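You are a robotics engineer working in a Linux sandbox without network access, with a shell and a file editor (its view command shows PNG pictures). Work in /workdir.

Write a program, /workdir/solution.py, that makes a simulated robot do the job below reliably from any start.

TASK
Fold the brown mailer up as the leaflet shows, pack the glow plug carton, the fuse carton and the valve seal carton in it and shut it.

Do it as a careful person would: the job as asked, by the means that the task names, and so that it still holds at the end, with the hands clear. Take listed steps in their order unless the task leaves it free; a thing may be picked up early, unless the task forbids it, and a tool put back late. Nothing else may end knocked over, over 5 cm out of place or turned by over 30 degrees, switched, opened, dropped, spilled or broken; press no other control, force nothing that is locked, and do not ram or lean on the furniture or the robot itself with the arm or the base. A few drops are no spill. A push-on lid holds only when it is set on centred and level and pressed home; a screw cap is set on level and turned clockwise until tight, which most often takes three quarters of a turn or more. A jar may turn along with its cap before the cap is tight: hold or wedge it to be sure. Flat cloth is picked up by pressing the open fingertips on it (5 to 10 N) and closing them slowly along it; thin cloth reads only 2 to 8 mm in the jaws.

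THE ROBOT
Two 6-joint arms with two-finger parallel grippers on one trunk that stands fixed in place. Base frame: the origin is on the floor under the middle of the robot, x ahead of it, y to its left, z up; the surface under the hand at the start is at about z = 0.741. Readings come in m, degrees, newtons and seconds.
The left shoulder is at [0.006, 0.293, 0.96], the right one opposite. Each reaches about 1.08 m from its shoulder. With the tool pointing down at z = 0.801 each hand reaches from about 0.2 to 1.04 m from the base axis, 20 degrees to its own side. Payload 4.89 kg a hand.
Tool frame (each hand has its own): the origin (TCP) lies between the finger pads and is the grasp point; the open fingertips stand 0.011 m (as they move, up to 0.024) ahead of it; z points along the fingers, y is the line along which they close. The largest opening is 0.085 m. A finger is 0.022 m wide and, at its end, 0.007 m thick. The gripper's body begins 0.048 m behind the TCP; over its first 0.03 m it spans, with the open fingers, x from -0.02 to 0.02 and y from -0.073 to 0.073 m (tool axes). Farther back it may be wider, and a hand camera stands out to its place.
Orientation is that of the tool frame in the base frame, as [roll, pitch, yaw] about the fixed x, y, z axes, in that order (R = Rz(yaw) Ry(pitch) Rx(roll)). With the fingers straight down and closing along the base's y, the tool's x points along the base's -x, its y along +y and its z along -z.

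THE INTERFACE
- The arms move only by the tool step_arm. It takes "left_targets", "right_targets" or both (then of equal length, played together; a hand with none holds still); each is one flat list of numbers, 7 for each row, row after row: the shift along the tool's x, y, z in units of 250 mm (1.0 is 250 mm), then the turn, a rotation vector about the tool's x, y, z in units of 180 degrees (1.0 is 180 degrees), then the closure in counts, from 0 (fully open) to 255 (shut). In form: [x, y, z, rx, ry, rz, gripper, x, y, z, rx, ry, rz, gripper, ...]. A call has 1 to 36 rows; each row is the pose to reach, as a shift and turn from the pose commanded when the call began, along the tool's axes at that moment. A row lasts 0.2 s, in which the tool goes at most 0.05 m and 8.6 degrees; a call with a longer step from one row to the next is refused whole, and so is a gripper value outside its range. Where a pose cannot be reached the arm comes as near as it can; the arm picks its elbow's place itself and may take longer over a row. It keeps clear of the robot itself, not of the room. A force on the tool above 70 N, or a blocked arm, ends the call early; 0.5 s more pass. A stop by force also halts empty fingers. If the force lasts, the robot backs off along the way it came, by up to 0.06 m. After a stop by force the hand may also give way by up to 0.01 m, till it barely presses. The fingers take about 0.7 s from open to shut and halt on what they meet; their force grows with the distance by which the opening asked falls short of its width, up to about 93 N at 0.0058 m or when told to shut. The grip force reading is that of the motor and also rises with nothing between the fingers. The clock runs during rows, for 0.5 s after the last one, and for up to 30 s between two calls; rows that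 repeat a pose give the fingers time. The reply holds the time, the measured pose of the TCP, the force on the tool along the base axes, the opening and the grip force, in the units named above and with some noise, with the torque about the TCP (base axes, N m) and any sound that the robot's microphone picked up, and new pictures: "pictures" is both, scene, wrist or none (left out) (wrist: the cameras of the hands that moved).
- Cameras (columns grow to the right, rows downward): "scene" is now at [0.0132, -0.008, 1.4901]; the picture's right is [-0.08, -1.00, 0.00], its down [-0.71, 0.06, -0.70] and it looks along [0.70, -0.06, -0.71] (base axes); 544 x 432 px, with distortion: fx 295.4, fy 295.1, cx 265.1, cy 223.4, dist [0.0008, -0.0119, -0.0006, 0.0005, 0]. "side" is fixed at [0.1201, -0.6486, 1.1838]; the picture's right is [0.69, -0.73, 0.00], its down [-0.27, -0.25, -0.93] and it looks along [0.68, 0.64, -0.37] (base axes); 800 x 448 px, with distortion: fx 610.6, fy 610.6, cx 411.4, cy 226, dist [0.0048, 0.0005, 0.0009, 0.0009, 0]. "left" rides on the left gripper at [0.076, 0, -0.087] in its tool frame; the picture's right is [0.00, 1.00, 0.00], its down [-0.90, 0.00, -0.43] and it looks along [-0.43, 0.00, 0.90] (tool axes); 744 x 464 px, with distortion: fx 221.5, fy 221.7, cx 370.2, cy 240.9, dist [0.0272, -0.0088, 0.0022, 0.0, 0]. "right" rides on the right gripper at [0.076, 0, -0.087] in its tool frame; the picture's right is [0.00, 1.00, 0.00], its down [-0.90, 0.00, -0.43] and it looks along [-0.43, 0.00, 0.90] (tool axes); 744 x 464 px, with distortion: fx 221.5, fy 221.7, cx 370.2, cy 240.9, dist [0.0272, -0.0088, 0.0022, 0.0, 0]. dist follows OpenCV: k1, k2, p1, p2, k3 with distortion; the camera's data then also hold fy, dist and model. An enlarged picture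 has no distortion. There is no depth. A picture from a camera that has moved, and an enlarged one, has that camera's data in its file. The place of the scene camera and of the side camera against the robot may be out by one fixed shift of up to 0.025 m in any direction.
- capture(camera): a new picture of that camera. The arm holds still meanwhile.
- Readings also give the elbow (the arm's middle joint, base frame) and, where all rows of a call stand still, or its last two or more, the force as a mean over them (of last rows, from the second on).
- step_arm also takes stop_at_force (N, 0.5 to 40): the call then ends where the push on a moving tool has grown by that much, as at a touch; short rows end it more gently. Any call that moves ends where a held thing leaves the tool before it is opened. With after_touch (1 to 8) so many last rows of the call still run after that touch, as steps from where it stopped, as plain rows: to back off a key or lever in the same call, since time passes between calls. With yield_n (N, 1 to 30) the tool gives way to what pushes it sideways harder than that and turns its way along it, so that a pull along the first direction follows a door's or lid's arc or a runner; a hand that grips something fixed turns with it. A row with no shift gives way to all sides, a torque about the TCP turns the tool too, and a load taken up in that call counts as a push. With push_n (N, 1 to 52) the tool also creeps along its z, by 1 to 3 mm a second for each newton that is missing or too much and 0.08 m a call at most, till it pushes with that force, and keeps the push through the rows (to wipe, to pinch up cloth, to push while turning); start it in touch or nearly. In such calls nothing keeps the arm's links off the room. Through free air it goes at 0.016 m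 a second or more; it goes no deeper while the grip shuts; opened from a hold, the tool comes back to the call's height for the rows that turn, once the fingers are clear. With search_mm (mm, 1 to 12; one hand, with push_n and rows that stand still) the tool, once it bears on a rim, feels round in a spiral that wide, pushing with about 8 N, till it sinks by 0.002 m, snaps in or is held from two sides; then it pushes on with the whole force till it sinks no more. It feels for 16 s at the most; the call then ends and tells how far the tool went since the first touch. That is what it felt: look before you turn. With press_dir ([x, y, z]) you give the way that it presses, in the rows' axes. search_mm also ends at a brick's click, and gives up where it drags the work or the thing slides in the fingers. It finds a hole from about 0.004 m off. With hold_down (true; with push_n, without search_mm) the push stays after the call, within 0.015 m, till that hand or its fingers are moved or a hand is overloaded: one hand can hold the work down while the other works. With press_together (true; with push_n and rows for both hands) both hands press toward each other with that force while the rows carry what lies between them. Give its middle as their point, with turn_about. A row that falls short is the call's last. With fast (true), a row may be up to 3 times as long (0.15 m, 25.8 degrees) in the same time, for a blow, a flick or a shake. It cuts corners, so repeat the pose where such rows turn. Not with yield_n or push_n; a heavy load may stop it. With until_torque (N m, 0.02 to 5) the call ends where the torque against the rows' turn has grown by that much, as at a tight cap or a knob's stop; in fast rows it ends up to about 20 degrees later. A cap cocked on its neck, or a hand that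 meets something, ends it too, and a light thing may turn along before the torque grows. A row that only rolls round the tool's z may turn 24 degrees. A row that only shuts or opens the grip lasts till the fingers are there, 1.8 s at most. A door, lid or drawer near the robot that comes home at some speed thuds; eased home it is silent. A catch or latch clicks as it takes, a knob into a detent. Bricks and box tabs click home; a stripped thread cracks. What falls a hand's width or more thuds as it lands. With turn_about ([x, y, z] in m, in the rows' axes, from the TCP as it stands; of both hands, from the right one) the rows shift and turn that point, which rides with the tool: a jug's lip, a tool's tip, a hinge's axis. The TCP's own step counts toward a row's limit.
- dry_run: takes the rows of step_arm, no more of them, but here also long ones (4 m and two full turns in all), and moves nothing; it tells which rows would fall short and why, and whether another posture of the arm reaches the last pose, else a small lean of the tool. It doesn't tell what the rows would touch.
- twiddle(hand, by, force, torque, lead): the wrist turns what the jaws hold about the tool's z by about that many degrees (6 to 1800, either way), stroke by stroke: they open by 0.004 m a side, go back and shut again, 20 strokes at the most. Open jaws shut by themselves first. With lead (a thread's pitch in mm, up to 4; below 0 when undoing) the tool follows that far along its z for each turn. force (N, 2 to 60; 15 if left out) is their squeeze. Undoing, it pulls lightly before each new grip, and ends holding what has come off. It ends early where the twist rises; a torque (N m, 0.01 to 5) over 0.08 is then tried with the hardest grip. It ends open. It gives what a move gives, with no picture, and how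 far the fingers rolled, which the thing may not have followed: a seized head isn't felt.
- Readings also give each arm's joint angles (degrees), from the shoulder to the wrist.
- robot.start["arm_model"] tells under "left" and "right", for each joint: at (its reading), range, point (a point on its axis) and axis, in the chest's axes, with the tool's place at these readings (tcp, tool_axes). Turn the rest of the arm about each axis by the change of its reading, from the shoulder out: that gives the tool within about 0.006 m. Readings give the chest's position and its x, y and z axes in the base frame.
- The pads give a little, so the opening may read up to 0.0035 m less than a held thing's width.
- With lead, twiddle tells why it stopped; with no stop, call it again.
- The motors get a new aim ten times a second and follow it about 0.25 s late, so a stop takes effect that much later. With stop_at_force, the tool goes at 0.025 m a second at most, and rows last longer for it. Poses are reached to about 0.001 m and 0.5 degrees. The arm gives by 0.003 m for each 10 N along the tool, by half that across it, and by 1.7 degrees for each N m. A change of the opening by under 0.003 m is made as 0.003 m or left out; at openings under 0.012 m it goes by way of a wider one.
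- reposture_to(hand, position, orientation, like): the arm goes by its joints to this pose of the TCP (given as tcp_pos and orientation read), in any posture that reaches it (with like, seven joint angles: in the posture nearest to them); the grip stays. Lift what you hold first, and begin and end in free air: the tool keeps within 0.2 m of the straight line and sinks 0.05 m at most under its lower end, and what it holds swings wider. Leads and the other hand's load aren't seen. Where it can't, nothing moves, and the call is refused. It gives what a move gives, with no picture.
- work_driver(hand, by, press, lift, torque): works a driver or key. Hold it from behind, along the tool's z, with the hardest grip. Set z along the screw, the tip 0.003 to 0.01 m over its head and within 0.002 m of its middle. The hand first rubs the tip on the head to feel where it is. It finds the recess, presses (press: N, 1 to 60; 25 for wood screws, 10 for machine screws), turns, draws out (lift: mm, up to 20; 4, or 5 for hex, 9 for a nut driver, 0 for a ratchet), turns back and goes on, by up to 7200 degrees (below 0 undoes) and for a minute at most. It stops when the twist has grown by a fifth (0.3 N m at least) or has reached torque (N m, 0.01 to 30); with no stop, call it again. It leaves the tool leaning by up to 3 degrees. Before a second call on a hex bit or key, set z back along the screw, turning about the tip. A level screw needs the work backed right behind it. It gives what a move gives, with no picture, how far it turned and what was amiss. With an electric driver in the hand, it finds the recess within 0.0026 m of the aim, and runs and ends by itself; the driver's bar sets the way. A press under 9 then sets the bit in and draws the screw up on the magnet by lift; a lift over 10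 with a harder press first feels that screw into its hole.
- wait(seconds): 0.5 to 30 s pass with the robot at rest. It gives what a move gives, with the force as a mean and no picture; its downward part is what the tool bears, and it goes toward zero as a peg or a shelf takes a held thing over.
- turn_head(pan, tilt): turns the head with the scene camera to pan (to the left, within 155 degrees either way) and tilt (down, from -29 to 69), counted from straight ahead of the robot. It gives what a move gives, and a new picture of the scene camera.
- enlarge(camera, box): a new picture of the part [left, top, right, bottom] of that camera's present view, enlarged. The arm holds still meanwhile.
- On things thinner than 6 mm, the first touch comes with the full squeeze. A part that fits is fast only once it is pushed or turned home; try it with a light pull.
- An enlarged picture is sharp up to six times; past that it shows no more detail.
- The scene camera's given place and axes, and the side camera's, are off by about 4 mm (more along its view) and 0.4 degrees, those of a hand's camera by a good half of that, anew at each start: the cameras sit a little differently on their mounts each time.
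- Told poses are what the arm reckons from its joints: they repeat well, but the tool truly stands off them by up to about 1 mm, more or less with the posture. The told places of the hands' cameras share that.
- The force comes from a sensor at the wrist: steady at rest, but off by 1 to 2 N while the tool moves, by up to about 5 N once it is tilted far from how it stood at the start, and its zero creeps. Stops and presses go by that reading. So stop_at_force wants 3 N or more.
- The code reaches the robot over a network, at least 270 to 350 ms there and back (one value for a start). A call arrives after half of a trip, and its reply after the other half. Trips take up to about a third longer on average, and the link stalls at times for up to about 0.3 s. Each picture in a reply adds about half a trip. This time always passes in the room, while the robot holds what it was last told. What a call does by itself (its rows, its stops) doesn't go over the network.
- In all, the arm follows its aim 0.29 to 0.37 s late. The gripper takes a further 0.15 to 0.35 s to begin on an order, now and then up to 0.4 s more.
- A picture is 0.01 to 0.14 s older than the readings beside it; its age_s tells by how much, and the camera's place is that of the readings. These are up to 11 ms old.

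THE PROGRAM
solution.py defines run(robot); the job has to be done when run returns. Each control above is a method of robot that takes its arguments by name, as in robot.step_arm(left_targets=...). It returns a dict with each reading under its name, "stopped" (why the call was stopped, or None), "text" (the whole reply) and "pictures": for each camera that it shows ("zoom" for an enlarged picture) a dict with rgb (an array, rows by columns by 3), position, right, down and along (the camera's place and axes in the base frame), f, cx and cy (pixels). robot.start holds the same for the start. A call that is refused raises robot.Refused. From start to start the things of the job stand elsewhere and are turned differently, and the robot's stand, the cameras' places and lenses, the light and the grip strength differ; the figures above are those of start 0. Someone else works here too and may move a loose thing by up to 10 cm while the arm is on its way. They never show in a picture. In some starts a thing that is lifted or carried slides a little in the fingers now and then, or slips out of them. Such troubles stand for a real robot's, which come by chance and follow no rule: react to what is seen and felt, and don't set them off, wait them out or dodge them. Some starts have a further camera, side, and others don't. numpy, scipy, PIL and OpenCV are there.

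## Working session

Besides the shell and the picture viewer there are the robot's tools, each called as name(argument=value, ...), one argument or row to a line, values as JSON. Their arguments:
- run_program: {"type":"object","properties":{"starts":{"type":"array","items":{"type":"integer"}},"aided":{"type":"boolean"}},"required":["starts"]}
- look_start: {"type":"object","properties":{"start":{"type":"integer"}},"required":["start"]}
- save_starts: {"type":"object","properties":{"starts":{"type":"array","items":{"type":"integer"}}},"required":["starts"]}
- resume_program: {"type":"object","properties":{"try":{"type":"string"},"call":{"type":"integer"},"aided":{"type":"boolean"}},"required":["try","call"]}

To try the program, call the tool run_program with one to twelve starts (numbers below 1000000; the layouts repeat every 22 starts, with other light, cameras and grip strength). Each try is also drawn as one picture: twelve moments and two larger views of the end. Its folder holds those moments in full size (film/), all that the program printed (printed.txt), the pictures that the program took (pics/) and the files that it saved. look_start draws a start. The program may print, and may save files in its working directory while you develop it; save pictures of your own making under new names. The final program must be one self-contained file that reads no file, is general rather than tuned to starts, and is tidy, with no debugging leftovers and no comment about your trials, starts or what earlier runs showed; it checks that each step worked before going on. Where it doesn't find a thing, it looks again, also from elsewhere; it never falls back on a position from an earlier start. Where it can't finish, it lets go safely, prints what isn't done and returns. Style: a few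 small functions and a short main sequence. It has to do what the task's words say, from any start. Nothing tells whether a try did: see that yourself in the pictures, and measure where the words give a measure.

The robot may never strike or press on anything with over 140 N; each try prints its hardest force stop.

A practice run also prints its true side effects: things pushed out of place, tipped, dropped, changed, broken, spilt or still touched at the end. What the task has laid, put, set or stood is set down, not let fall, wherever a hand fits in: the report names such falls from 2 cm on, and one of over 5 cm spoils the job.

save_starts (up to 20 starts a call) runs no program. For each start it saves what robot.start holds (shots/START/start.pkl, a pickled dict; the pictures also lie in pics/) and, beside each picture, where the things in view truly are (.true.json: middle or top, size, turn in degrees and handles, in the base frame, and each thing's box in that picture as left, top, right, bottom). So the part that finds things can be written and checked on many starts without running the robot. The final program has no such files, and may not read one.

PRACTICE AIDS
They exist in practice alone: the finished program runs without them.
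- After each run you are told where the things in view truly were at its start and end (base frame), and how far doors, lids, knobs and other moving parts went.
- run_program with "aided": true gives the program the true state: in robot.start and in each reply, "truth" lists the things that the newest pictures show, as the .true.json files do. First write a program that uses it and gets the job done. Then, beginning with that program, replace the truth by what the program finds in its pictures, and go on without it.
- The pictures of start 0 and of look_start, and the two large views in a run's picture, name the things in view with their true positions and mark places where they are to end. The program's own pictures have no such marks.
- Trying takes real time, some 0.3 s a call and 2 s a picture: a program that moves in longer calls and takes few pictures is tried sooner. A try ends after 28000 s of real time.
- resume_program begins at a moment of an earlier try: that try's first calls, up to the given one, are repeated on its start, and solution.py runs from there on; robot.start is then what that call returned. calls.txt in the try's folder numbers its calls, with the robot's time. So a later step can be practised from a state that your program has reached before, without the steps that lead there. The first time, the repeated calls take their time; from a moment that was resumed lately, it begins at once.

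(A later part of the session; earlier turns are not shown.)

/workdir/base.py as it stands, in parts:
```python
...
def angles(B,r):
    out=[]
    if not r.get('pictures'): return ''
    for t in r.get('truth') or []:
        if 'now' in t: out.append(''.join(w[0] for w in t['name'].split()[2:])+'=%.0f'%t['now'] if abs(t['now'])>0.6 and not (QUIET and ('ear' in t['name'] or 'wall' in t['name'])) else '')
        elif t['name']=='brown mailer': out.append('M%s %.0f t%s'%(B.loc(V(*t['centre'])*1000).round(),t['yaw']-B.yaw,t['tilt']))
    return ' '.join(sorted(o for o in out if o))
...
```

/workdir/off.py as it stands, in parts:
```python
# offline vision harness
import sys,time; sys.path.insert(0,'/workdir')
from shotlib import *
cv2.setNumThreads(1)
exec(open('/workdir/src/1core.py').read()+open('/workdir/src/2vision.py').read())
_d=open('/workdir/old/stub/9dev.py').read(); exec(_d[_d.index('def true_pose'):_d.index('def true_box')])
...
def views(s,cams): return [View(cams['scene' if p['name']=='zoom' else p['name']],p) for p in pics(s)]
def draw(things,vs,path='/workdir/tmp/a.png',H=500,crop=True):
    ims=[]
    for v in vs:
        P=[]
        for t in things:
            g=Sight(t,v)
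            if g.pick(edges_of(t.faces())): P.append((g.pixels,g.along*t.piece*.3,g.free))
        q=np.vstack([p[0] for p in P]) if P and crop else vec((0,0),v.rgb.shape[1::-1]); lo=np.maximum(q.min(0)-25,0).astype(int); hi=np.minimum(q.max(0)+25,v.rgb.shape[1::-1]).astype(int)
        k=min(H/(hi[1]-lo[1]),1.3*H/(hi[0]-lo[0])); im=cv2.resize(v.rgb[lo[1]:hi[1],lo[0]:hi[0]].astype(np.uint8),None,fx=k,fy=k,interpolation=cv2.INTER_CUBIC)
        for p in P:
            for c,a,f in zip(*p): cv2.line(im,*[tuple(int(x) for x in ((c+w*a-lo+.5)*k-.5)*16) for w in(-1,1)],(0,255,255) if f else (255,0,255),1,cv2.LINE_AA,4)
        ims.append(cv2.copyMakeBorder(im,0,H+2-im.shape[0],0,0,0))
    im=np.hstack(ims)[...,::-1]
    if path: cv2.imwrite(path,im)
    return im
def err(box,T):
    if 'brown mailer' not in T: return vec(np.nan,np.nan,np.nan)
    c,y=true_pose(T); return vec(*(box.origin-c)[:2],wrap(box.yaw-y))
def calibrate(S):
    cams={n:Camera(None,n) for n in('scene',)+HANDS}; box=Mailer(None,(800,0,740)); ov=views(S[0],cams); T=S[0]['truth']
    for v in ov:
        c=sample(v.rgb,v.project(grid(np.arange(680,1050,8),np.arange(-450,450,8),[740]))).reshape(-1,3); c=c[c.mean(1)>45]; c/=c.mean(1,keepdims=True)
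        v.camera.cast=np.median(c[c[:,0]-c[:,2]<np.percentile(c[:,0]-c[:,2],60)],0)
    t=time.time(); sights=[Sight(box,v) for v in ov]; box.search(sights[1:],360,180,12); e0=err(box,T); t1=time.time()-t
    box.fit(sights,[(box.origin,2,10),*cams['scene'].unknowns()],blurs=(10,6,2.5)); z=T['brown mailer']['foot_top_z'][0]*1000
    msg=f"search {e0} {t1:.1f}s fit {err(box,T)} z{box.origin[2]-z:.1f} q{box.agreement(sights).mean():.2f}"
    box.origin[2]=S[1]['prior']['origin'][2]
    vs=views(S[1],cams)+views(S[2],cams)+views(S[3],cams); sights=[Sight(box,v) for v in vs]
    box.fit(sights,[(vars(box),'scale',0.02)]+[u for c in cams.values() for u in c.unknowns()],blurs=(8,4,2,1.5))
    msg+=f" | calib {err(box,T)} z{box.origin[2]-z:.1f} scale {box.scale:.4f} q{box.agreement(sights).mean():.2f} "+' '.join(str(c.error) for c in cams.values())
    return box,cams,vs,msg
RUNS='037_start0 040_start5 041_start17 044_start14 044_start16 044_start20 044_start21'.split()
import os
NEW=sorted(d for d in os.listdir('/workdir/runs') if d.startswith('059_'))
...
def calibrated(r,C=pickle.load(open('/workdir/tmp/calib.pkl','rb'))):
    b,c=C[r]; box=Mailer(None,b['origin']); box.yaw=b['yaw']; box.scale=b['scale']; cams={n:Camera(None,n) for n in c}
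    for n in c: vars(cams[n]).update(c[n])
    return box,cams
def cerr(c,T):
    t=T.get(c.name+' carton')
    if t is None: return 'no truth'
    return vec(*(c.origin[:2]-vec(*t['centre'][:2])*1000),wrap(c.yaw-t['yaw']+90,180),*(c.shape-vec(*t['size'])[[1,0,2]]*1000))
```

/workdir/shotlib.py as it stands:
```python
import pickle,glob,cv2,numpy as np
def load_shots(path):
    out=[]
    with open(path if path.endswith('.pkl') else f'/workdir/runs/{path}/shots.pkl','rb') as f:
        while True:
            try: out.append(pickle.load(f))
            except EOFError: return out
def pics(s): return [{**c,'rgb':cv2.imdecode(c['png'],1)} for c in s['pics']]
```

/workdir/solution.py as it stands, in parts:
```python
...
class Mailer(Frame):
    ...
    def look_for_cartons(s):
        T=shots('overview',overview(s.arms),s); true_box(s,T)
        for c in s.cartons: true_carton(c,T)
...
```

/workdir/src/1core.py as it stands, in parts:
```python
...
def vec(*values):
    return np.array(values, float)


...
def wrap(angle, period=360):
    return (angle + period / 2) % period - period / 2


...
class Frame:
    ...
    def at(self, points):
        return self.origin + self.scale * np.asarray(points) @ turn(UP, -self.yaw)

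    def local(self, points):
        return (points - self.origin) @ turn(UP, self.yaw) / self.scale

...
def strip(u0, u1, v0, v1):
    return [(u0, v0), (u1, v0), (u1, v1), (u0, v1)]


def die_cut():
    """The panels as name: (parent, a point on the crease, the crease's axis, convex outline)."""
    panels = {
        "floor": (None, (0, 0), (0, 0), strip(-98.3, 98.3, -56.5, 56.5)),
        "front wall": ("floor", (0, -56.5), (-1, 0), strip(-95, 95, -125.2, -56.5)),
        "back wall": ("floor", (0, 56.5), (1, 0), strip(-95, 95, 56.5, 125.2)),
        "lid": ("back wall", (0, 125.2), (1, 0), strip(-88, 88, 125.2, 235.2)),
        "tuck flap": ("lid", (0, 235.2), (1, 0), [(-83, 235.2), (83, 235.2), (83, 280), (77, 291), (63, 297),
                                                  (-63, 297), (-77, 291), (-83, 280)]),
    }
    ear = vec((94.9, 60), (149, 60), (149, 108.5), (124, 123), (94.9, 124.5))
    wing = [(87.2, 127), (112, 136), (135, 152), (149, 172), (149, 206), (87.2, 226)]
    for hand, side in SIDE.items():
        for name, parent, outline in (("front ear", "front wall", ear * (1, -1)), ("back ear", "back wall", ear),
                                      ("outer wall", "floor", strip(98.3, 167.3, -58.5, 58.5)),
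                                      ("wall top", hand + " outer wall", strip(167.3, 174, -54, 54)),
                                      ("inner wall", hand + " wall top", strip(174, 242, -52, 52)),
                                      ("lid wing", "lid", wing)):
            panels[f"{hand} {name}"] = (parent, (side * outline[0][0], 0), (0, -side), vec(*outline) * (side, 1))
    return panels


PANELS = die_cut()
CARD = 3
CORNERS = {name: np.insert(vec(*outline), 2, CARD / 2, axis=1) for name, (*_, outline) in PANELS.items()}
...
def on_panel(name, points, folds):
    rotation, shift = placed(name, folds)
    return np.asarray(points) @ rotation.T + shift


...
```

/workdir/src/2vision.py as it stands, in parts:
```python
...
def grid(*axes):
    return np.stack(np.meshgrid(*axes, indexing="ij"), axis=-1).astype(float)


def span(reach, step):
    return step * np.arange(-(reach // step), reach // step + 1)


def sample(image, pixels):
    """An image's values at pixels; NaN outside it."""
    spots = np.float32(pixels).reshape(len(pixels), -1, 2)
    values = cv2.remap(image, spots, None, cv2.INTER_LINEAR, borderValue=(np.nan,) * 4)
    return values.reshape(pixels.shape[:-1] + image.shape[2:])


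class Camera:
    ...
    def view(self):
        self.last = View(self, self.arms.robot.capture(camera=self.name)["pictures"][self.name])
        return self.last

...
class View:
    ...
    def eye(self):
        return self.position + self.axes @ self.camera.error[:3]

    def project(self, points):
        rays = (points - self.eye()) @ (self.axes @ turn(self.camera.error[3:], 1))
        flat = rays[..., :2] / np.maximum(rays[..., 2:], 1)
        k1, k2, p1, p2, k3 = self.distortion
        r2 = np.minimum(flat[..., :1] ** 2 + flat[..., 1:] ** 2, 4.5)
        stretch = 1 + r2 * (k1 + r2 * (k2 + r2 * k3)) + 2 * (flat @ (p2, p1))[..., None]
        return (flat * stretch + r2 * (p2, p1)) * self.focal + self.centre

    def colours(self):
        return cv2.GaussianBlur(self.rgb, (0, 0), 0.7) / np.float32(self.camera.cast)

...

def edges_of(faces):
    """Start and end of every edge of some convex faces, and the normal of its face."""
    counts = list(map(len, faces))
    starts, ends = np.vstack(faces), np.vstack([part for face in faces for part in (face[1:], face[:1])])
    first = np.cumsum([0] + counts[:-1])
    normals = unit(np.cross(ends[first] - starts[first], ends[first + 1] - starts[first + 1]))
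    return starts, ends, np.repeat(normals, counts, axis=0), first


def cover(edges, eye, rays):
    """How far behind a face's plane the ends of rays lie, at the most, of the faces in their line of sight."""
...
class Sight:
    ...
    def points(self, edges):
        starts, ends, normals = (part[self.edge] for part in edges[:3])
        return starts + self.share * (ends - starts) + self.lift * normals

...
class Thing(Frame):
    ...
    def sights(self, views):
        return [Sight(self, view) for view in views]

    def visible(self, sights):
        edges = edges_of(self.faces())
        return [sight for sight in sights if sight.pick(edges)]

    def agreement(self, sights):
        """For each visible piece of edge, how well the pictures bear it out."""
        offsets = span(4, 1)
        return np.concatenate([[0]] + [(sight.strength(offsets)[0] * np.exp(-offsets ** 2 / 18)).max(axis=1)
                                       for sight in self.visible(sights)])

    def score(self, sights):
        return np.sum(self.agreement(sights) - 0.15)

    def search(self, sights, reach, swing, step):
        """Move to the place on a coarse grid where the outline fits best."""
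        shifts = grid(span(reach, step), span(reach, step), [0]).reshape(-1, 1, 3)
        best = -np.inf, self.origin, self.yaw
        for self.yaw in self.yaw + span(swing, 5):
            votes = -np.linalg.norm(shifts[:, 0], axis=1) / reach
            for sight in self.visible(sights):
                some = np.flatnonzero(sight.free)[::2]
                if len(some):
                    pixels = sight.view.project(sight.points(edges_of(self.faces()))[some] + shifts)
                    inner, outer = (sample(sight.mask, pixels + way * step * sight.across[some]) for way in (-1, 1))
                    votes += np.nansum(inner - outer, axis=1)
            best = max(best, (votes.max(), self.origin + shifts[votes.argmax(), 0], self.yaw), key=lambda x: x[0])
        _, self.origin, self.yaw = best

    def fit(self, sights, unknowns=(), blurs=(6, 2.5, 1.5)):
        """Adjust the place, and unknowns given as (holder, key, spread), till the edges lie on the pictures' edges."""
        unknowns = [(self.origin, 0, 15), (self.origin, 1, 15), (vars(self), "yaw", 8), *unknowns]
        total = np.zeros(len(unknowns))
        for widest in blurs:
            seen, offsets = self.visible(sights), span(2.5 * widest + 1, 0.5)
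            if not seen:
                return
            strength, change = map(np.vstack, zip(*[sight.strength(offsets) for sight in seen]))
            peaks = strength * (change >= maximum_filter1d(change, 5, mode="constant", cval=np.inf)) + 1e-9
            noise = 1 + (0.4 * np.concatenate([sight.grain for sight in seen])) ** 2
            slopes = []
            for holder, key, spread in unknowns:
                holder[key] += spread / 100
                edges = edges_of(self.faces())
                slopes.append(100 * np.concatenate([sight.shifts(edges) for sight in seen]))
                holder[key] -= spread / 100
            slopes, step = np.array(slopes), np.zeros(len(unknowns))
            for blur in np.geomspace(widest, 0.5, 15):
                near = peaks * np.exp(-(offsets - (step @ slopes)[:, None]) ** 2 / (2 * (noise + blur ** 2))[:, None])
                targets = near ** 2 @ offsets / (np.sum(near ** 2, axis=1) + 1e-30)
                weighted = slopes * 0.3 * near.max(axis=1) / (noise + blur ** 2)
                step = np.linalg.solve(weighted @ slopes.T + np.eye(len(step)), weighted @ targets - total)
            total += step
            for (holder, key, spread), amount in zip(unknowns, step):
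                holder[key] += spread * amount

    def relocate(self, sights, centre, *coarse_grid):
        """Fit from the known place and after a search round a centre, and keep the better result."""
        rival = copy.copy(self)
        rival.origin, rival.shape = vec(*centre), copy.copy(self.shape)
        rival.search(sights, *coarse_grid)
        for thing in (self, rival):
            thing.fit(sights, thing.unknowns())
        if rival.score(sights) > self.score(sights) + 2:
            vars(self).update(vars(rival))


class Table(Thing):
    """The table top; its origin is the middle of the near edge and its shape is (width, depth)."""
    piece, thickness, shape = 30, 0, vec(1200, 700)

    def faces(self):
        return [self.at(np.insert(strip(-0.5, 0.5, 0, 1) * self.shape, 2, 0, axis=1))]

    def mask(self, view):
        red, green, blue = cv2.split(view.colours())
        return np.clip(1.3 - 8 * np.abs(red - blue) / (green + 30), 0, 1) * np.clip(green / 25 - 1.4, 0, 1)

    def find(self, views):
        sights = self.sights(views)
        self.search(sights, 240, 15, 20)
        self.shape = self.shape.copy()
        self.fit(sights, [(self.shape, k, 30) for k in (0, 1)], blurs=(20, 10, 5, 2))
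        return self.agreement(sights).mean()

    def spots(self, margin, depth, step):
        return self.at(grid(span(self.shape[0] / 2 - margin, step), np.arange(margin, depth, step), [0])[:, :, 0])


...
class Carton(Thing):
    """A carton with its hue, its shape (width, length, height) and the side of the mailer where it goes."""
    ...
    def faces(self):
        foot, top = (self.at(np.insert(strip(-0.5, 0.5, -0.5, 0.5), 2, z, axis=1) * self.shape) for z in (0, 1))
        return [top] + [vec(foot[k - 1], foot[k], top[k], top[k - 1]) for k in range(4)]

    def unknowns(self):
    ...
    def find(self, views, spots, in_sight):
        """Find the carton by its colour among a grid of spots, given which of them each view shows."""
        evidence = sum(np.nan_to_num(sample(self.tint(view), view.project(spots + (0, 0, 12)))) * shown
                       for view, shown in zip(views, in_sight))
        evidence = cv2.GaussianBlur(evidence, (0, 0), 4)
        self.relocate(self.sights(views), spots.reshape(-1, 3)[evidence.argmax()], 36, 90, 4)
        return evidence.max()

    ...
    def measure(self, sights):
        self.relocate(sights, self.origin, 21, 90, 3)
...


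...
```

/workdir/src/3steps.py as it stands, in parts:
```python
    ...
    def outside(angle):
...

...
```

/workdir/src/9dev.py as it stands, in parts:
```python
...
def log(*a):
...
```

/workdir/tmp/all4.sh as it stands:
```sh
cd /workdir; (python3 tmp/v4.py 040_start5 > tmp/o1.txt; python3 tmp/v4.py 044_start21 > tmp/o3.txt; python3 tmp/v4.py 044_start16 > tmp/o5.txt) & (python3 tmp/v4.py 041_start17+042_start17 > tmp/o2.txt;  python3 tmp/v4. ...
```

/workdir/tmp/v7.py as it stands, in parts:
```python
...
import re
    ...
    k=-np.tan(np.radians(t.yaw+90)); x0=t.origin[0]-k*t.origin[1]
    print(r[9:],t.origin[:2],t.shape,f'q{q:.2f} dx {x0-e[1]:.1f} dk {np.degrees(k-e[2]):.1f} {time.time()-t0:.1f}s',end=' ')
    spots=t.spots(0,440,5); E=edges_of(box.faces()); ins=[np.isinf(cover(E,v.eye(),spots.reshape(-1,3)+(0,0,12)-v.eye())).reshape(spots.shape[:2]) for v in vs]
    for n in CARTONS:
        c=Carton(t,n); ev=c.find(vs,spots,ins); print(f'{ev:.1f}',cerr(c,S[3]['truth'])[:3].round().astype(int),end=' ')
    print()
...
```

```bash
cd /workdir; cat > tmp/v8.py <<'E'
import sys; sys.path.insert(0,'/workdir')
from off import *
ims=[]
for r in ['041_start17','044_start14','059_start122','059_start118','059_start120','037_start0']:
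    S=load_shots(r); box,cams=calibrated(r); vs=views(S[3],cams); t=Table(None,(610,0,box.origin[2]),-90); q=t.find(vs)
    P=t.at(grid(np.arange(-640,640,2.),np.arange(30,-30,-.5),[0])[:,:,0].transpose(1,0,2)); im=np.hstack([np.nan_to_num(sample(v.colours(),v.project(P))) for v in vs])*1.5; im[60,::6]=(0,255,255); im[0]=255; ims.append(im)
cv2.imwrite('tmp/a.png',np.clip(np.vstack(ims),0,255).astype(np.uint8)[...,::-1])
E
python3 tmp/v8.py
```

```text
(no output)
```

View /workdir/tmp/a.png

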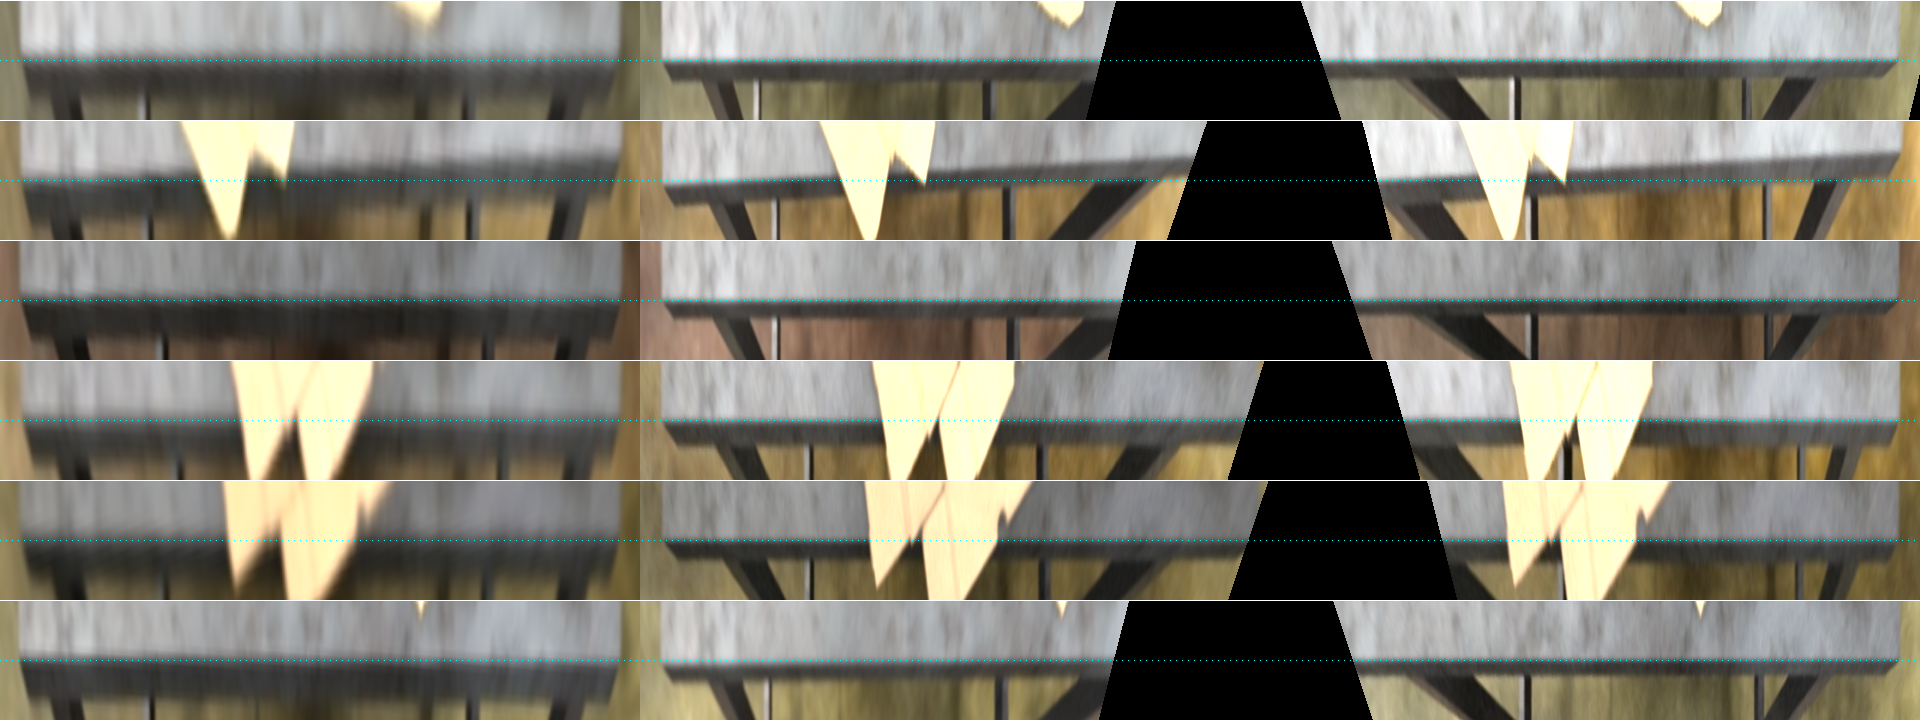

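```bash
cd /workdir; python3 - <<'E'
p='src/2vision.py'; s=open(p).read()
s=s.replace('''def edges_of(faces):''','''def block(outline, height):
    """The top and the sides of an upright block."""
    foot, top = (np.insert(vec(*outline), 2, z, axis=1) for z in sorted((0, height)))
    return vec(top, *[(foot[k - 1], foot[k], top[k], top[k - 1]) for k in range(4)])


def edges_of(faces):''')
s=s.replace('''(width, depth)."""
    piece, thickness, shape = 30, 0, vec(1200, 700)''','''(width, depth, thickness)."""
    piece, thickness, shape = 30, 0, vec(1200, 730, 27)''')
s=s.replace("return [self.at(np.insert(strip(-0.5, 0.5, 0, 1) * self.shape, 2, 0, axis=1))]","return self.at(block(strip(-0.5, 0.5, 0, 1), -1) * self.shape)")
s=s.replace("[(self.shape, k, 30) for k in (0, 1)]","[(self.shape, k, 0.03 * size) for k, size in enumerate(self.shape)]")
s=s.replace('''        foot, top = (self.at(np.insert(strip(-0.5, 0.5, -0.5, 0.5), 2, z, axis=1) * self.shape) for z in (0, 1))
        return [top] + [vec(foot[k - 1], foot[k], top[k], top[k - 1]) for k in range(4)]
''','''        return self.at(block(strip(-0.5, 0.5, -0.5, 0.5), 1) * self.shape)
''')
open(p,'w').write(s)
E
python3 tmp/v7.py | sed 's/ [0-9.]*s .*//'
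cat > tmp/v9.py <<'E'
import sys; sys.path.insert(0,'/workdir')
from off import *
rng=np.random.default_rng(0); A=[]; ims=[]
for r in RUNS+NEW:
    S=load_shots(r); box,cams=calibrated(r); t=Table(None,(610,0,box.origin[2]),-90)
    for s in [s for s in S if s['kind']=='carton'][:5]:
        p=s['prior']; c=Carton(t,p['name']); c.origin=vec(*p['origin'][:2]+rng.normal(0,3,2),t.origin[2]); c.yaw=p['yaw']+rng.normal(0,3)+(90 if rng.random()<.3 else 0)
        vs=views(s,cams); q=c.measure(c.sights(vs)); e=cerr(c,s['truth']); A.append((*e,q))
        if np.abs(e[:5]).max()>2.2 or q<0.4: print(r[9:],p['name'],e,f'{q:.2f}'); ims.append(cv2.resize(draw([c],vs,None,H=300),(300,300)))
A=np.array(A); A=A[np.abs(A[:,:3]).max(1)<20]; np.set_printoptions(precision=2); print(len(A),A.mean(0),A.std(0),A.min(0),A.max(0),sep='\n')
ims=ims[:12]; ims+=[0*ims[0]]*(-len(ims)%6); cv2.imwrite('tmp/a.png',np.vstack([np.hstack(ims[i:i+6]) for i in range(0,len(ims),6)]))
E
python3 tmp/v9.py
```

```text
0 [575.5 -65.6] [1200.9  720.    27.3] q0.41 dx 1.2 dk 0.0
5 [598.9 -73.3] [1192.6  726.7   27.2] q0.39 dx -0.2 dk -0.1
17 [ 582.  -103.3] [1195.7  728.7   27.2] q0.42 dx -4.0 dk -0.1
14 [628.  -23.7] [1201.3  736.2   27.4] q0.44 dx -0.9 dk -0.1
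16 [ 636.9 -164.2] [1193.2  728.8   27. ] q0.35 dx -1.7 dk -0.2
20 [676.4  26.6] [1196.5  717.7   26.8] q0.31 dx 13.5 dk 0.1
21 [631.5 -39.3] [1195.9  729.2   27.4] q0.39 dx -0.6 dk -0.1
110 [576.9 -66.1] [1198.   714.5   27.1] q0.43 dx -1.4 dk -0.0
111 [609.5  52.4] [1199.9  731.4   27.1] q0.35 dx -0.2 dk -0.1
112 [614.8  12.4] [1195.9  729.9   27.2] q0.37 dx 0.4 dk 0.1
113 [593.3  26.6] [1203.5  733.7   27.3] q0.37 dx 0.2 dk 0.1
114 [567.   50.6] [1197.5  730.1   27.2] q0.41 dx -1.0 dk -0.0
116 [582.7  82.3] [1200.4  731.3   27.3] q0.43 dx -2.3 dk 0.0
117 [602.9  51.6] [1194.6  729.5   27.2] q0.35 dx -1.3 dk 0.1
118 [641.   87.1] [1197.6  728.1   27.2] q0.41 dx -2.6 dk 0.1
119 [592.7  -8.7] [1195.9  730.1   27.3] q0.41 dx -0.8 dk -0.1
120 [606.4  92.8] [1196.4  727.6   27. ] q0.36 dx 1.5 dk 0.1
121 [571.   63.5] [1199.   726.7   27.2] q0.36 dx 1.0 dk 0.2
122 [568.4 -37.2] [1199.3  732.4   27.4] q0.40 dx -4.0 dk -0.1
5 valve seal [ 0.9  2.3 -0.4 -0.4 -0.5 -0.5] 0.68
21 valve seal [ 1.7 -5.6  0.2  1.1  0.5 -0.1] 0.42
21 valve seal [ 1.5 -5.6  0.2  1.   0.8 -0.1] 0.42
113 glow plug [2.3 0.7 0.2 0.  1.7 1.1] 0.82
119 glow plug [-0.4 -1.  -0.4 -0.3 -2.2 -0.7] 0.79
122 valve seal [ 7.3 -4.7 89.8  8.3  5.   1.2] 0.37
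122 glow plug [ 29.3 -61.1   1.3  -2.   -5.4  -0. ] 0.12
52
[ 0.62 -0.05 -0.07 -0.17 -0.25 -0.03  0.73]
[0.86 1.39 0.31 0.53 0.93 0.75 0.09]
[-1.98 -5.57 -0.65 -1.69 -2.22 -1.18  0.42]
[2.31 2.32 0.66 1.07 1.74 1.29 0.84]
```

View /workdir/tmp/a.png

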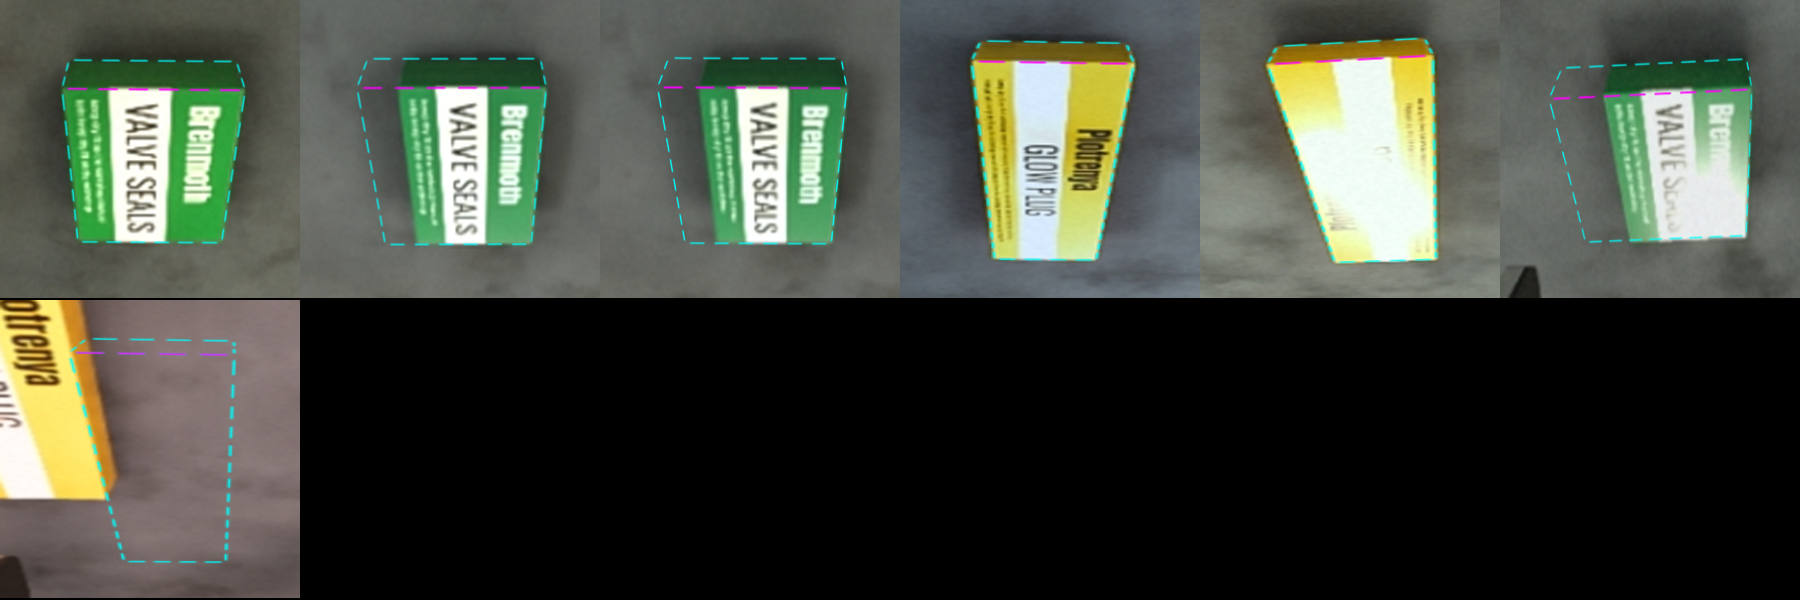

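```bash
cd /workdir; python3 - <<'E'
p='src/2vision.py'; s=open(p).read()
old=s[s.index("    def search(self"):s.index("    def fit(self")]
new='''    def variant(self, origin, turned=0):
        other = copy.copy(self)
        other.origin, other.yaw, other.shape = vec(*origin), self.yaw + turned, self.shape.copy()
        return other

    def search(self, sights, reach, swing, step):
        """The variant, on a coarse grid of places round this one, whose outline fits best."""
        shifts, options = grid(span(reach, step), span(reach, step), [0]).reshape(-1, 1, 3), {}
        radius = np.linalg.norm(np.vstack(self.faces()).std(axis=0))
        for turned in span(swing, np.degrees(1.2 * step / radius)):
            other = self.variant(self.origin, turned)
            votes = -np.linalg.norm(shifts[:, 0], axis=1) / reach
            for sight in other.visible(sights):
                some = np.flatnonzero(sight.free)[::2]
                if len(some):
                    pixels = sight.view.project(sight.points(edges_of(other.faces()))[some] + shifts)
                    inner, outer = (sample(sight.mask, pixels + way * step * sight.across[some]) for way in (-1, 1))
                    votes += np.nansum(inner - outer, axis=1)
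            other.origin += shifts[votes.argmax(), 0]
            options[other] = votes.max()
        return max(options, key=options.get)

'''
s=s.replace(old,new)
s=s[:s.index('    def relocate(self')]+'''    def keep_best(self, sights, rivals):
        """Fit this thing and some variants of it, and take over one that fits clearly better."""
        for thing in (self, *rivals):
            thing.fit(sights, thing.unknowns())
        best = max((self, *rivals), key=lambda thing: thing.score(sights) + 2 * (thing is self))
        vars(self).update(vars(best))


class Table(Thing):
    """The table top; its origin is the middle of the near edge and its shape is (width, depth, thickness)."""
    piece, thickness, shape = 30, 0, vec(1200, 730, 27)

    def faces(self):
        return self.at(block(strip(-0.5, 0.5, 0, 1), -1) * self.shape)

    def unknowns(self):
        return [(self.shape, k, 0.03 * size) for k, size in enumerate(self.shape)]

    def mask(self, view):
        red, green, blue = cv2.split(view.colours())
        return np.clip(1.3 - 8 * np.abs(red - blue) / (green + 30), 0, 1) * np.clip(green / 25 - 1.4, 0, 1)

    def find(self, views):
        sights = self.sights(views)
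        vars(self).update(vars(self.search(sights, 240, 15, 20)))
        self.fit(sights, blurs=(20, 10))
        self.keep_best(sights, [self.variant(self.at((0, v, 0)), turned) for v in (-10, 0, 10) for turned in (-1, 0, 1)])
        return self.agreement(sights).mean() > 0.22

    def spots(self, margin, depth, step):
        return self.at(grid(span(self.shape[0] / 2 - margin, step), np.arange(margin, depth, step), [0])[:, :, 0])


CARTONS = {"valve seal": (140, (50, 62, 17), -1), "fuse": (2, (45, 70, 16), 1), "glow plug": (48, (30, 106, 18), 0)}


class Carton(Thing):
    """A carton with its hue, its shape (width, length, height) and the side of the mailer where it goes."""
    piece, thickness = 8, 0

    def __init__(self, table, name):
        super().__init__(table.arms, table.origin, table.yaw)
        self.name, (self.hue, self.usual, self.side) = name, CARTONS[name]

    def faces(self):
        return self.at(block(strip(-0.5, 0.5, -0.5, 0.5), 1) * self.shape)

    def footprint(self):
        return self.at(grid(span(0.5, 0.5), span(0.5, 0.25), [0]).reshape(-1, 3) * self.shape)

    def unknowns(self):
        return [(self.shape, k, 0.06 * size) for k, size in enumerate(self.usual)]

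    def tint(self, view, palest):
        hue, saturation, value = cv2.split(cv2.cvtColor(view.colours(), cv2.COLOR_RGB2HSV))
        return np.clip([3 - np.abs(wrap(hue - self.hue)) / 7, 6 * (saturation - palest), value / 25 - 0.6], 0, 1).prod(0)

    def mask(self, view):
        return np.clip(self.tint(view, 0.08) + np.maximum(view.colours().max(axis=2) / 35 - 4.5, 0), 0, 1)

    def measure(self, views, centre, reach):
        sights, self.shape = self.sights(views), vec(*self.usual)
        rival = self.variant(centre).search(sights, reach, 90, 4)
        self.keep_best(sights, [rival, rival.variant(rival.origin, 90).search(sights, 12, 0, 3)])
        return self.agreement(sights).mean()

    def find(self, views, spots, in_sight):
        """Find the carton by its colour among a grid of spots, given which of them each view shows."""
        tints = [sample(self.tint(view, 0.25), view.project(spots + (0, 0, 12))) for view in views]
        evidence = cv2.GaussianBlur(np.nansum(np.multiply(tints, in_sight), axis=0), (0, 0), 4)
        self.evidence = evidence.max()
        return evidence.max() > 0.2 and self.measure(views, spots.reshape(-1, 3)[evidence.argmax()], 36)

    def look(self, hand):
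        return self.measure([self.arms.cameras[hand].view()], self.origin, 20) > 0.4


class Mailer(Thing):
    """The mailer; its shape holds the angle of each panel's crease."""
    piece, thickness = 16, CARD

    def __init__(self, arms, origin):
        super().__init__(arms, origin, -90)
        self.shape, self.loose = dict.fromkeys(PANELS, 0.0), set()

    @property
    def folds(self):
        return self.shape

    def faces(self):
        return [self.at(on_panel(name, CORNERS[name], self.folds)) for name in PANELS]

    def unknowns(self):
        return [(self.folds, name, 5) for name in sorted(self.loose)]

    def mask(self, view):
        red, _, blue = cv2.split(view.colours())
        return np.clip(7 * (red - blue) / (red + 30) - 0.3, 0, 1)

    def scan(self, sights, name):
        """Try a crease at all its angles."""
        expected, scores = self.folds[name], {}
        for angle in range(-8, 112, 4):
            self.folds[name] = angle
            scores[angle] = self.score(sights) - min(abs(angle - expected) / 15, 1.5)
        self.folds[name] = max(scores, key=scores.get)
        self.scores = scores

    def follow(self, views, *creases):
        sights = self.sights(views)
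        self.keep_best(sights, [self.search(sights, 110, 20, 8)])
        for name in creases:
            self.scan(sights, name)
        self.fit(sights, self.unknowns(), blurs=(3, 1.5))
        return self.agreement(sights).mean()
'''
open(p,'w').write(s)
E
sed -i 's/box.search(sights\[1:\],360,180,12)/box=box.search(sights[1:],360,180,12)/' off.py
sed -i "s/print(f'{ev:.1f}'/print(f'{c.evidence:.1f} q{ev:.2f}'/; s/q=t.find(vs)/t.find(vs); q=t.agreement(t.sights(vs)).mean()/; s/t.origin\[:2\],t.shape,//" tmp/v7.py; python3 tmp/v7.py | sed 's/  */ /g'; sed -i 's/c.measure(c.sights(vs))/c.measure(vs,c.origin,20)/' tmp/v9.py; python3 tmp/v9.py
```

```text
0 q0.41 dx 1.2 dk 0.0 1.3s 1.2 q0.53 [2 0 1] 1.5 q0.66 [ 1 -1 0] 1.2 q0.69 [1 2 0] 
5 q0.39 dx -0.3 dk -0.1 1.3s 0.7 q0.41 [-1 4 1] 1.8 q0.64 [1 1 1] 1.7 q0.64 [0 0 0] 
17 q0.42 dx -4.0 dk -0.1 1.3s 1.3 q0.56 [ 0 1 -1] 1.1 q0.66 [ 2 1 -1] 1.4 q0.60 [-1 1 0] 
14 q0.44 dx -0.9 dk -0.1 1.3s 1.1 q0.55 [ 2 -3 -1] 1.4 q0.63 [ 2 -2 0] 1.5 q0.62 [2 0 0] 
16 q0.35 dx -1.6 dk -0.2 1.3s 1.4 q0.44 [-6 4 1] 1.7 q0.61 [-1 2 2] 1.3 q0.62 [-1 -2 0] 
20 q0.32 dx 0.2 dk 0.1 1.3s 0.8 q0.59 [ 0 -1 2] 1.3 q0.70 [-1 -1 -1] 1.7 q0.61 [0 0 0] 
21 q0.39 dx -0.5 dk -0.1 1.3s 0.8 q0.54 [-1 0 0] 1.5 q0.63 [ 1 0 -1] 1.0 q0.64 [-1 0 -1] 
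110 q0.43 dx -1.4 dk -0.0 1.3s 1.1 q0.52 [2 0 0] 1.5 q0.66 [3 0 0] 1.1 q0.68 [1 0 0] 
111 q0.35 dx -0.2 dk -0.1 1.3s 1.3 q0.54 [-1 0 -1] 1.4 q0.65 [ 0 0 -1] 1.9 q0.62 [2 2 0] 
112 q0.37 dx 0.4 dk 0.1 1.3s 1.5 q0.53 [1 0 1] 1.5 q0.62 [ 2 -1 -1] 1.5 q0.61 [ 1 -2 0] 
113 q0.38 dx 4.2 dk 0.7 1.3s 1.3 q0.57 [ 1 0 -2] 1.6 q0.66 [ 2 -2 1] 1.7 q0.63 [1 3 0] 
114 q0.41 dx -0.9 dk -0.0 1.3s 0.9 q0.56 [0 0 0] 1.5 q0.65 [-1 -1 -1] 1.2 q0.60 [2 0 0] 
116 q0.43 dx -2.3 dk 0.0 1.3s 1.2 q0.57 [-1 -1 0] 1.6 q0.64 [ 0 -1 0] 1.5 q0.60 [0 1 0] 
117 q0.35 dx -1.3 dk 0.1 1.3s 1.2 q0.60 [0 0 0] 1.6 q0.62 [-1 3 2] 1.7 q0.63 [0 0 0] 
118 q0.41 dx -2.6 dk 0.0 1.3s 1.3 q0.55 [ 0 0 -1] 1.5 q0.63 [-1 -1 -2] 1.8 q0.60 [ 1 1 -1] 
119 q0.41 dx -0.8 dk -0.1 1.2s 1.3 q0.52 [-1 0 1] 1.4 q0.66 [0 0 0] 1.5 q0.64 [ 1 -1 0] 
120 q0.36 dx 1.5 dk 0.1 1.2s 1.1 q0.52 [-3 1 1] 1.3 q0.65 [-1 1 -1] 1.2 q0.68 [-1 -1 1] 
121 q0.36 dx 1.0 dk 0.2 1.2s 1.1 q0.57 [-1 0 1] 1.4 q0.65 [-1 2 1] 1.5 q0.64 [0 0 0] 
122 q0.40 dx -4.0 dk -0.1 1.2s 1.4 q0.57 [2 1 0] 1.5 q0.68 [1 1 1] 1.2 q0.62 [1 1 0] 
5 valve seal [ 1.   2.5  0.  -0.5 -0.4 -0.5] 0.68
16 glow plug [ 2.3  0.2 -0.5 -0.1  0.3 -0.8] 0.75
21 valve seal [ 1.7 -5.4  0.6  1.   0.6 -0.1] 0.42
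21 valve seal [ 1.4 -5.6  0.2  1.   0.6 -0.1] 0.43
113 glow plug [ 2.3  0.6 -0.  -0.1  1.9  1.1] 0.84
114 fuse [-0.7  0.1 -0.5 -1.4 -2.4  1.1] 0.75
122 glow plug [  0.1 -50.6   1.5  -0.7  -6.1   0.2] 0.39
53
[ 0.61 -0.05 -0.03 -0.15 -0.25  0.    0.73]
[0.87 1.35 0.36 0.52 0.98 0.75 0.09]
[-2.02 -5.57 -0.72 -1.61 -2.41 -1.14  0.42]
[2.26 2.46 0.66 0.99 1.92 1.33 0.84]
```

```bash
cd /workdir; python3 - <<'E'
p='src/2vision.py'; s=open(p).read()
s=s.replace(s[s.index("def block("):s.index("def edges_of(")],'')
s=s.replace('''        return self.at(block(strip(-0.5, 0.5, -0.5, 0.5), 1) * self.shape)
''','''        foot, top = (self.at(np.insert(strip(-0.5, 0.5, -0.5, 0.5), 2, z, axis=1) * self.shape) for z in (0, 1))
        return [top] + [vec(foot[k - 1], foot[k], top[k], top[k - 1]) for k in range(4)]
''')
s=s.replace(s[s.index("class Table(Thing)"):s.index("    def spots(self")],'''class Table(Thing):
    """The table top; its origin is the middle of the near edge and its shape is (width, depth)."""
    piece, thickness, shape = 30, 0, vec(1200, 730)

    def faces(self):
        return [self.at(np.insert(strip(-0.5, 0.5, 0, 1) * self.shape, 2, 0, axis=1))]

    def mask(self, view):
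        red, green, blue = cv2.split(view.colours())
        return np.clip(1.3 - 8 * np.abs(red - blue) / (green + 30), 0, 1) * np.clip(green / 25 - 1.4, 0, 1)

    def edge_contrast(self, views):
        """How much lighter it is just inside the near edge than just outside."""
        points = self.at(grid(span(520, 8), (-2, 2), [0])[:, :, 0])
        light = np.log(8 + np.vstack([sample(view.rgb, view.project(points)).mean(axis=2) for view in views]))
        return np.nanmean(np.clip(light[:, 1] - light[:, 0], -0.6, 0.6))

    def find(self, views):
        sights = self.sights(views)
        rough = self.search(sights, 240, 15, 20)
        rough.fit(sights, [(rough.shape, 0, 40), (rough.shape, 1, 25)], blurs=(20, 10, 5))
        options = [rough.variant(rough.at((0, v, 0)), turned) for v in span(16, 1) for turned in span(1.5, 0.15)]
        self.become(max(options, key=lambda table: table.edge_contrast(views)))
        return self.edge_contrast(views) > 0.08

''')
s=s.replace('''        best = max((self, *rivals), key=lambda thing: thing.score(sights) + 2 * (thing is self))
        vars(self).update(vars(best))
''','''        self.become(max((self, *rivals), key=lambda thing: thing.score(sights) + 2 * (thing is self)))
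''')
s=s.replace('''    def search(self''','''    def become(self, variant):
        self.origin, self.yaw, self.shape = variant.origin, variant.yaw, variant.shape

    def search(self''')
open(p,'w').write(s)
E
sed -i "s/q=t.agreement(t.sights(vs)).mean()/q=t.edge_contrast(vs)/" tmp/v7.py; python3 tmp/v7.py | sed 's/s .*//' | paste - - -
cat > tmp/v10.py <<'E'
import sys; sys.path.insert(0,'/workdir')
from off import *
for r in ['040_start5','041_start17+042_start17','044_start16','044_start20','044_start21']:
    S=sum([load_shots(x) for x in r.split('+')],[]); box,cams=calibrated(r.split('+')[0]); t=Table(None,(610,0,box.origin[2]),-90); t.find(views(S[3],cams)); C=[Carton(t,n) for n in CARTONS]
    for i,s in list(enumerate(S))[3:(29 if '21' in r else 99)]:
        if s['kind']!='overview': continue
        p=s['prior']; box.origin=vec(*p['origin'][:2],box.origin[2]); box.yaw=p['yaw']; box.shape=dict(p['folds']); box.loose={'lid','back wall'} if i>12 else set(); vs=views(s,cams); q=box.follow(vs)
        print(r[-2:],i,err(box,s['truth']),f'q{q:.2f}',end=' | ')
        spots=t.spots(0,440,5); E=edges_of(box.faces()); ins=[(cover(E,v.eye(),spots.reshape(-1,3)+(0,0,12)-v.eye())<0).reshape(spots.shape[:2]) for v in vs]
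        for c in C:
            ev=c.find(vs,spots,ins); e=cerr(c,s['truth']); print(f'{c.evidence:.1f} q{ev:.2f}',e if isinstance(e,str) else e[:3].round().astype(int),'IN' if (np.abs(box.local(c.origin)[:2])<(90,55)).all() else '',end=' ')
        print()
E
python3 tmp/v10.py | sed 's/  */ /g'
```

```text
0 q0.58 dx 0.5 dk 0.1 0.4	5 q0.56 dx -0.1 dk -0.0 0.4	17 q0.54 dx -3.7 dk -0.1 0.4
14 q0.50 dx -0.6 dk -0.0 0.4	16 q0.39 dx -2.6 dk -0.2 0.4	20 q0.42 dx 0.4 dk 0.1 0.4
21 q0.47 dx -0.3 dk -0.1 0.4	110 q0.52 dx -1.2 dk -0.0 0.4	111 q0.40 dx -0.1 dk -0.1 0.4
112 q0.54 dx -0.4 dk 0.1 0.4	113 q0.55 dx -0.7 dk 0.1 0.4	114 q0.54 dx -1.8 dk -0.0 0.4
116 q0.57 dx -3.1 dk 0.0 0.4	117 q0.52 dx -2.1 dk 0.1 0.5	118 q0.40 dx -3.4 dk 0.0 0.4
119 q0.58 dx -0.5 dk -0.1 0.4	120 q0.40 dx 0.6 dk 0.1 0.4	121 q0.56 dx 1.1 dk 0.2 0.4
122 q0.59 dx -3.8 dk -0.1 0.5		
t5 3 [-0.4 0.9 0.1] q0.83 | 0.7 q0.41 [0 4 1] 1.8 q0.64 [1 1 1] 1.7 q0.64 [0 0 0] 
t5 22 [-0. 0.6 0.2] q0.56 | 0.6 q0.37 [-1 4 0] 1.1 q0.42 [0 2 1] 1.7 q0.64 [-1 0 0] 
t5 25 [0.4 0.4 0.1] q0.56 | 0.3 q0.25 [-1 -9 32] IN 1.1 q0.42 [1 1 1] 1.7 q0.63 [0 0 0] 
t5 26 [0.2 0.3 0.1] q0.56 | 0.3 q0.26 [-1 -9 28] IN 0.8 q0.38 [0 2 0] 1.7 q0.64 [-1 0 0] 
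t5 29 [ 0.5 -0.1 0.2] q0.57 | 0.3 q0.28 [ 6 -5 28] IN 1.2 q0.52 [ 7 -1 4] IN 1.7 q0.64 [0 0 0] 
t5 32 [ 0.3 -0.1 0.2] q0.57 | 0.0 q0.00 [ 6 -5 28] IN 0.7 q0.42 [ 14 9 -40] IN 1.5 q0.42 [13 8 0] IN 
17 3 [0.4 1.4 0.1] q0.81 | 1.3 q0.56 [ 0 1 -1] 1.0 q0.66 [ 2 1 -2] 1.8 q0.09 [ 112 -581 53] 
17 24 [ 0.9 -0. 0.4] q0.56 | 1.3 q0.56 [ 0 1 -1] 1.1 q0.66 [ 2 1 -1] 2.7 q0.17 [-134 -269 -64] IN 
17 27 [ 1.1 -0.3 -0.2] q0.56 | 0.3 q0.30 [11 0 -1] IN 1.1 q0.66 [2 1 0] 2.7 q0.20 [-134 -269 -63] IN 
17 30 [ 1.3 -0.2 -0.1] q0.57 | 0.3 q0.32 [11 1 1] IN 1.2 q0.52 [8 2 1] IN 1.5 q0.57 [-1 1 0] 
17 33 [0.8 0.1 0.1] q0.57 | 0.0 q0.00 [12 1 1] IN 0.6 q0.42 [ 19 9 -42] IN 1.5 q0.35 [16 2 6] IN 
16 3 [-0.8 0.4 0.1] q0.73 | 1.4 q0.44 [-6 4 1] 1.7 q0.61 [-1 1 2] 1.4 q0.16 [ 68 -298 89] 
16 5 [-0.7 0.5 0.1] q0.73 | 1.5 q0.46 [-6 4 1] 1.7 q0.61 [-1 1 1] 1.4 q0.17 [ 58 -415 -32] 
16 26 [-0.3 0.2 0.4] q0.54 | 1.4 q0.45 [-5 3 0] 1.7 q0.61 [0 1 1] 1.4 q0.14 [ -97 -319 -79] IN 
16 27 [-0.5 0.3 0.5] q0.54 | 1.5 q0.45 [-3 3 3] 1.7 q0.61 [0 1 1] 1.4 q0.61 [-1 -1 -1] 
16 28 [-0.5 0.3 0.4] q0.54 | 1.5 q0.48 [-3 2 2] 1.7 q0.61 [0 1 1] 1.3 q0.61 [ 0 -1 -1] 
16 31 [-0.2 0.1 0.4] q0.54 | 0.3 q0.27 [12 2 43] IN 1.7 q0.61 [0 1 1] 1.3 q0.61 [ 0 -1 -1] 
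16 34 [-0.3 0.2 0.4] q0.54 | 0.4 q0.35 [ 4 -51 -88] IN 1.3 q0.44 [ 6 0 -1] IN 1.4 q0.61 [-1 -1 -1] 
16 37 [-0.2 -0.5 0. ] q0.54 | 0.1 q0.00 [ 5 -51 -88] IN 0.8 q0.39 [ 15 8 -34] IN 1.2 q0.43 [22 0 0] IN 
20 3 [ 0.1 -0.9 -0.1] q0.75 | 0.8 q0.59 [ 0 -1 2] 1.3 q0.68 [-1 -1 -1] 2.2 q0.13 [ 10 -460 2] 
20 4 [ 0.2 -0.9 -0.1] q0.75 | 1.0 q0.55 [ 0 -1 1] 1.3 q0.68 [-1 -1 -1] 2.1 q0.14 [ 10 -463 5] 
20 6 [ 0.1 -0.8 -0.1] q0.75 | 1.1 q0.56 [0 0 1] 1.3 q0.68 [-1 -1 -1] 2.1 q0.15 [ 9 -463 7] 
20 8 [ 0.2 -0.7 -0.1] q0.75 | 1.3 q0.57 [ 0 -1 -1] 1.3 q0.70 [-1 -1 -1] 2.2 q0.15 [ 10 -463 6] 
20 26 [ 0.8 -0.8 -0.4] q0.54 | 1.3 q0.57 [ 0 -1 -2] 1.2 q0.58 [-1 -1 -1] 2.1 q0.15 [-208 -424 13] IN 
20 29 [ 0. -1. 0.1] q0.54 | 0.3 q0.27 [14 9 47] IN 1.2 q0.59 [-1 -1 0] 2.0 q0.18 [-205 -410 13] IN 
20 32 [ 0.7 -0.7 0.1] q0.55 | 0.3 q0.27 [13 10 47] IN 1.3 q0.40 [ 13 -12 90] IN 1.7 q0.61 [ 0 0 -1] 
20 35 [ 0.7 -0.6 -0. ] q0.54 | 0.0 q0.00 [13 9 47] IN 0.7 q0.47 [17 10 89] IN 1.7 q0.38 [20 0 5] IN 
21 3 [-0.3 0.7 0.2] q0.77 | 0.8 q0.54 [-1 0 -1] 1.5 q0.63 [ 1 0 -1] 1.6 q0.14 [ 281 -308 -47] 
21 4 [-0.3 0.9 0.2] q0.74 | 0.8 q0.56 [0 1 1] 1.5 q0.62 [1 0 0] 1.6 q0.15 [ 285 -306 -41] 
21 6 [-0.4 1. 0.2] q0.74 | 1.1 q0.48 [0 1 0] 1.5 q0.62 [ 1 1 -1] 1.6 q0.16 [ 288 -305 -40] 
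21 8 [-0.4 0.8 0.1] q0.73 | 1.1 q0.47 [0 1 0] 1.5 q0.62 [ 0 -1 -1] 1.6 q0.16 [ 287 -306 -38] 
21 26 [ 0.6 0.6 -0.2] q0.58 | 1.1 q0.48 [0 1 1] 1.5 q0.62 [ 1 -1 -1] 2.4 q0.13 [ 16 -336 -76] IN 
21 28 [ 0.5 0.4 -0.1] q0.58 | 1.0 q0.43 [ 1 0 -6] 1.5 q0.62 [ 1 0 -1] 2.4 q0.14 [ 16 -338 90] IN 
```

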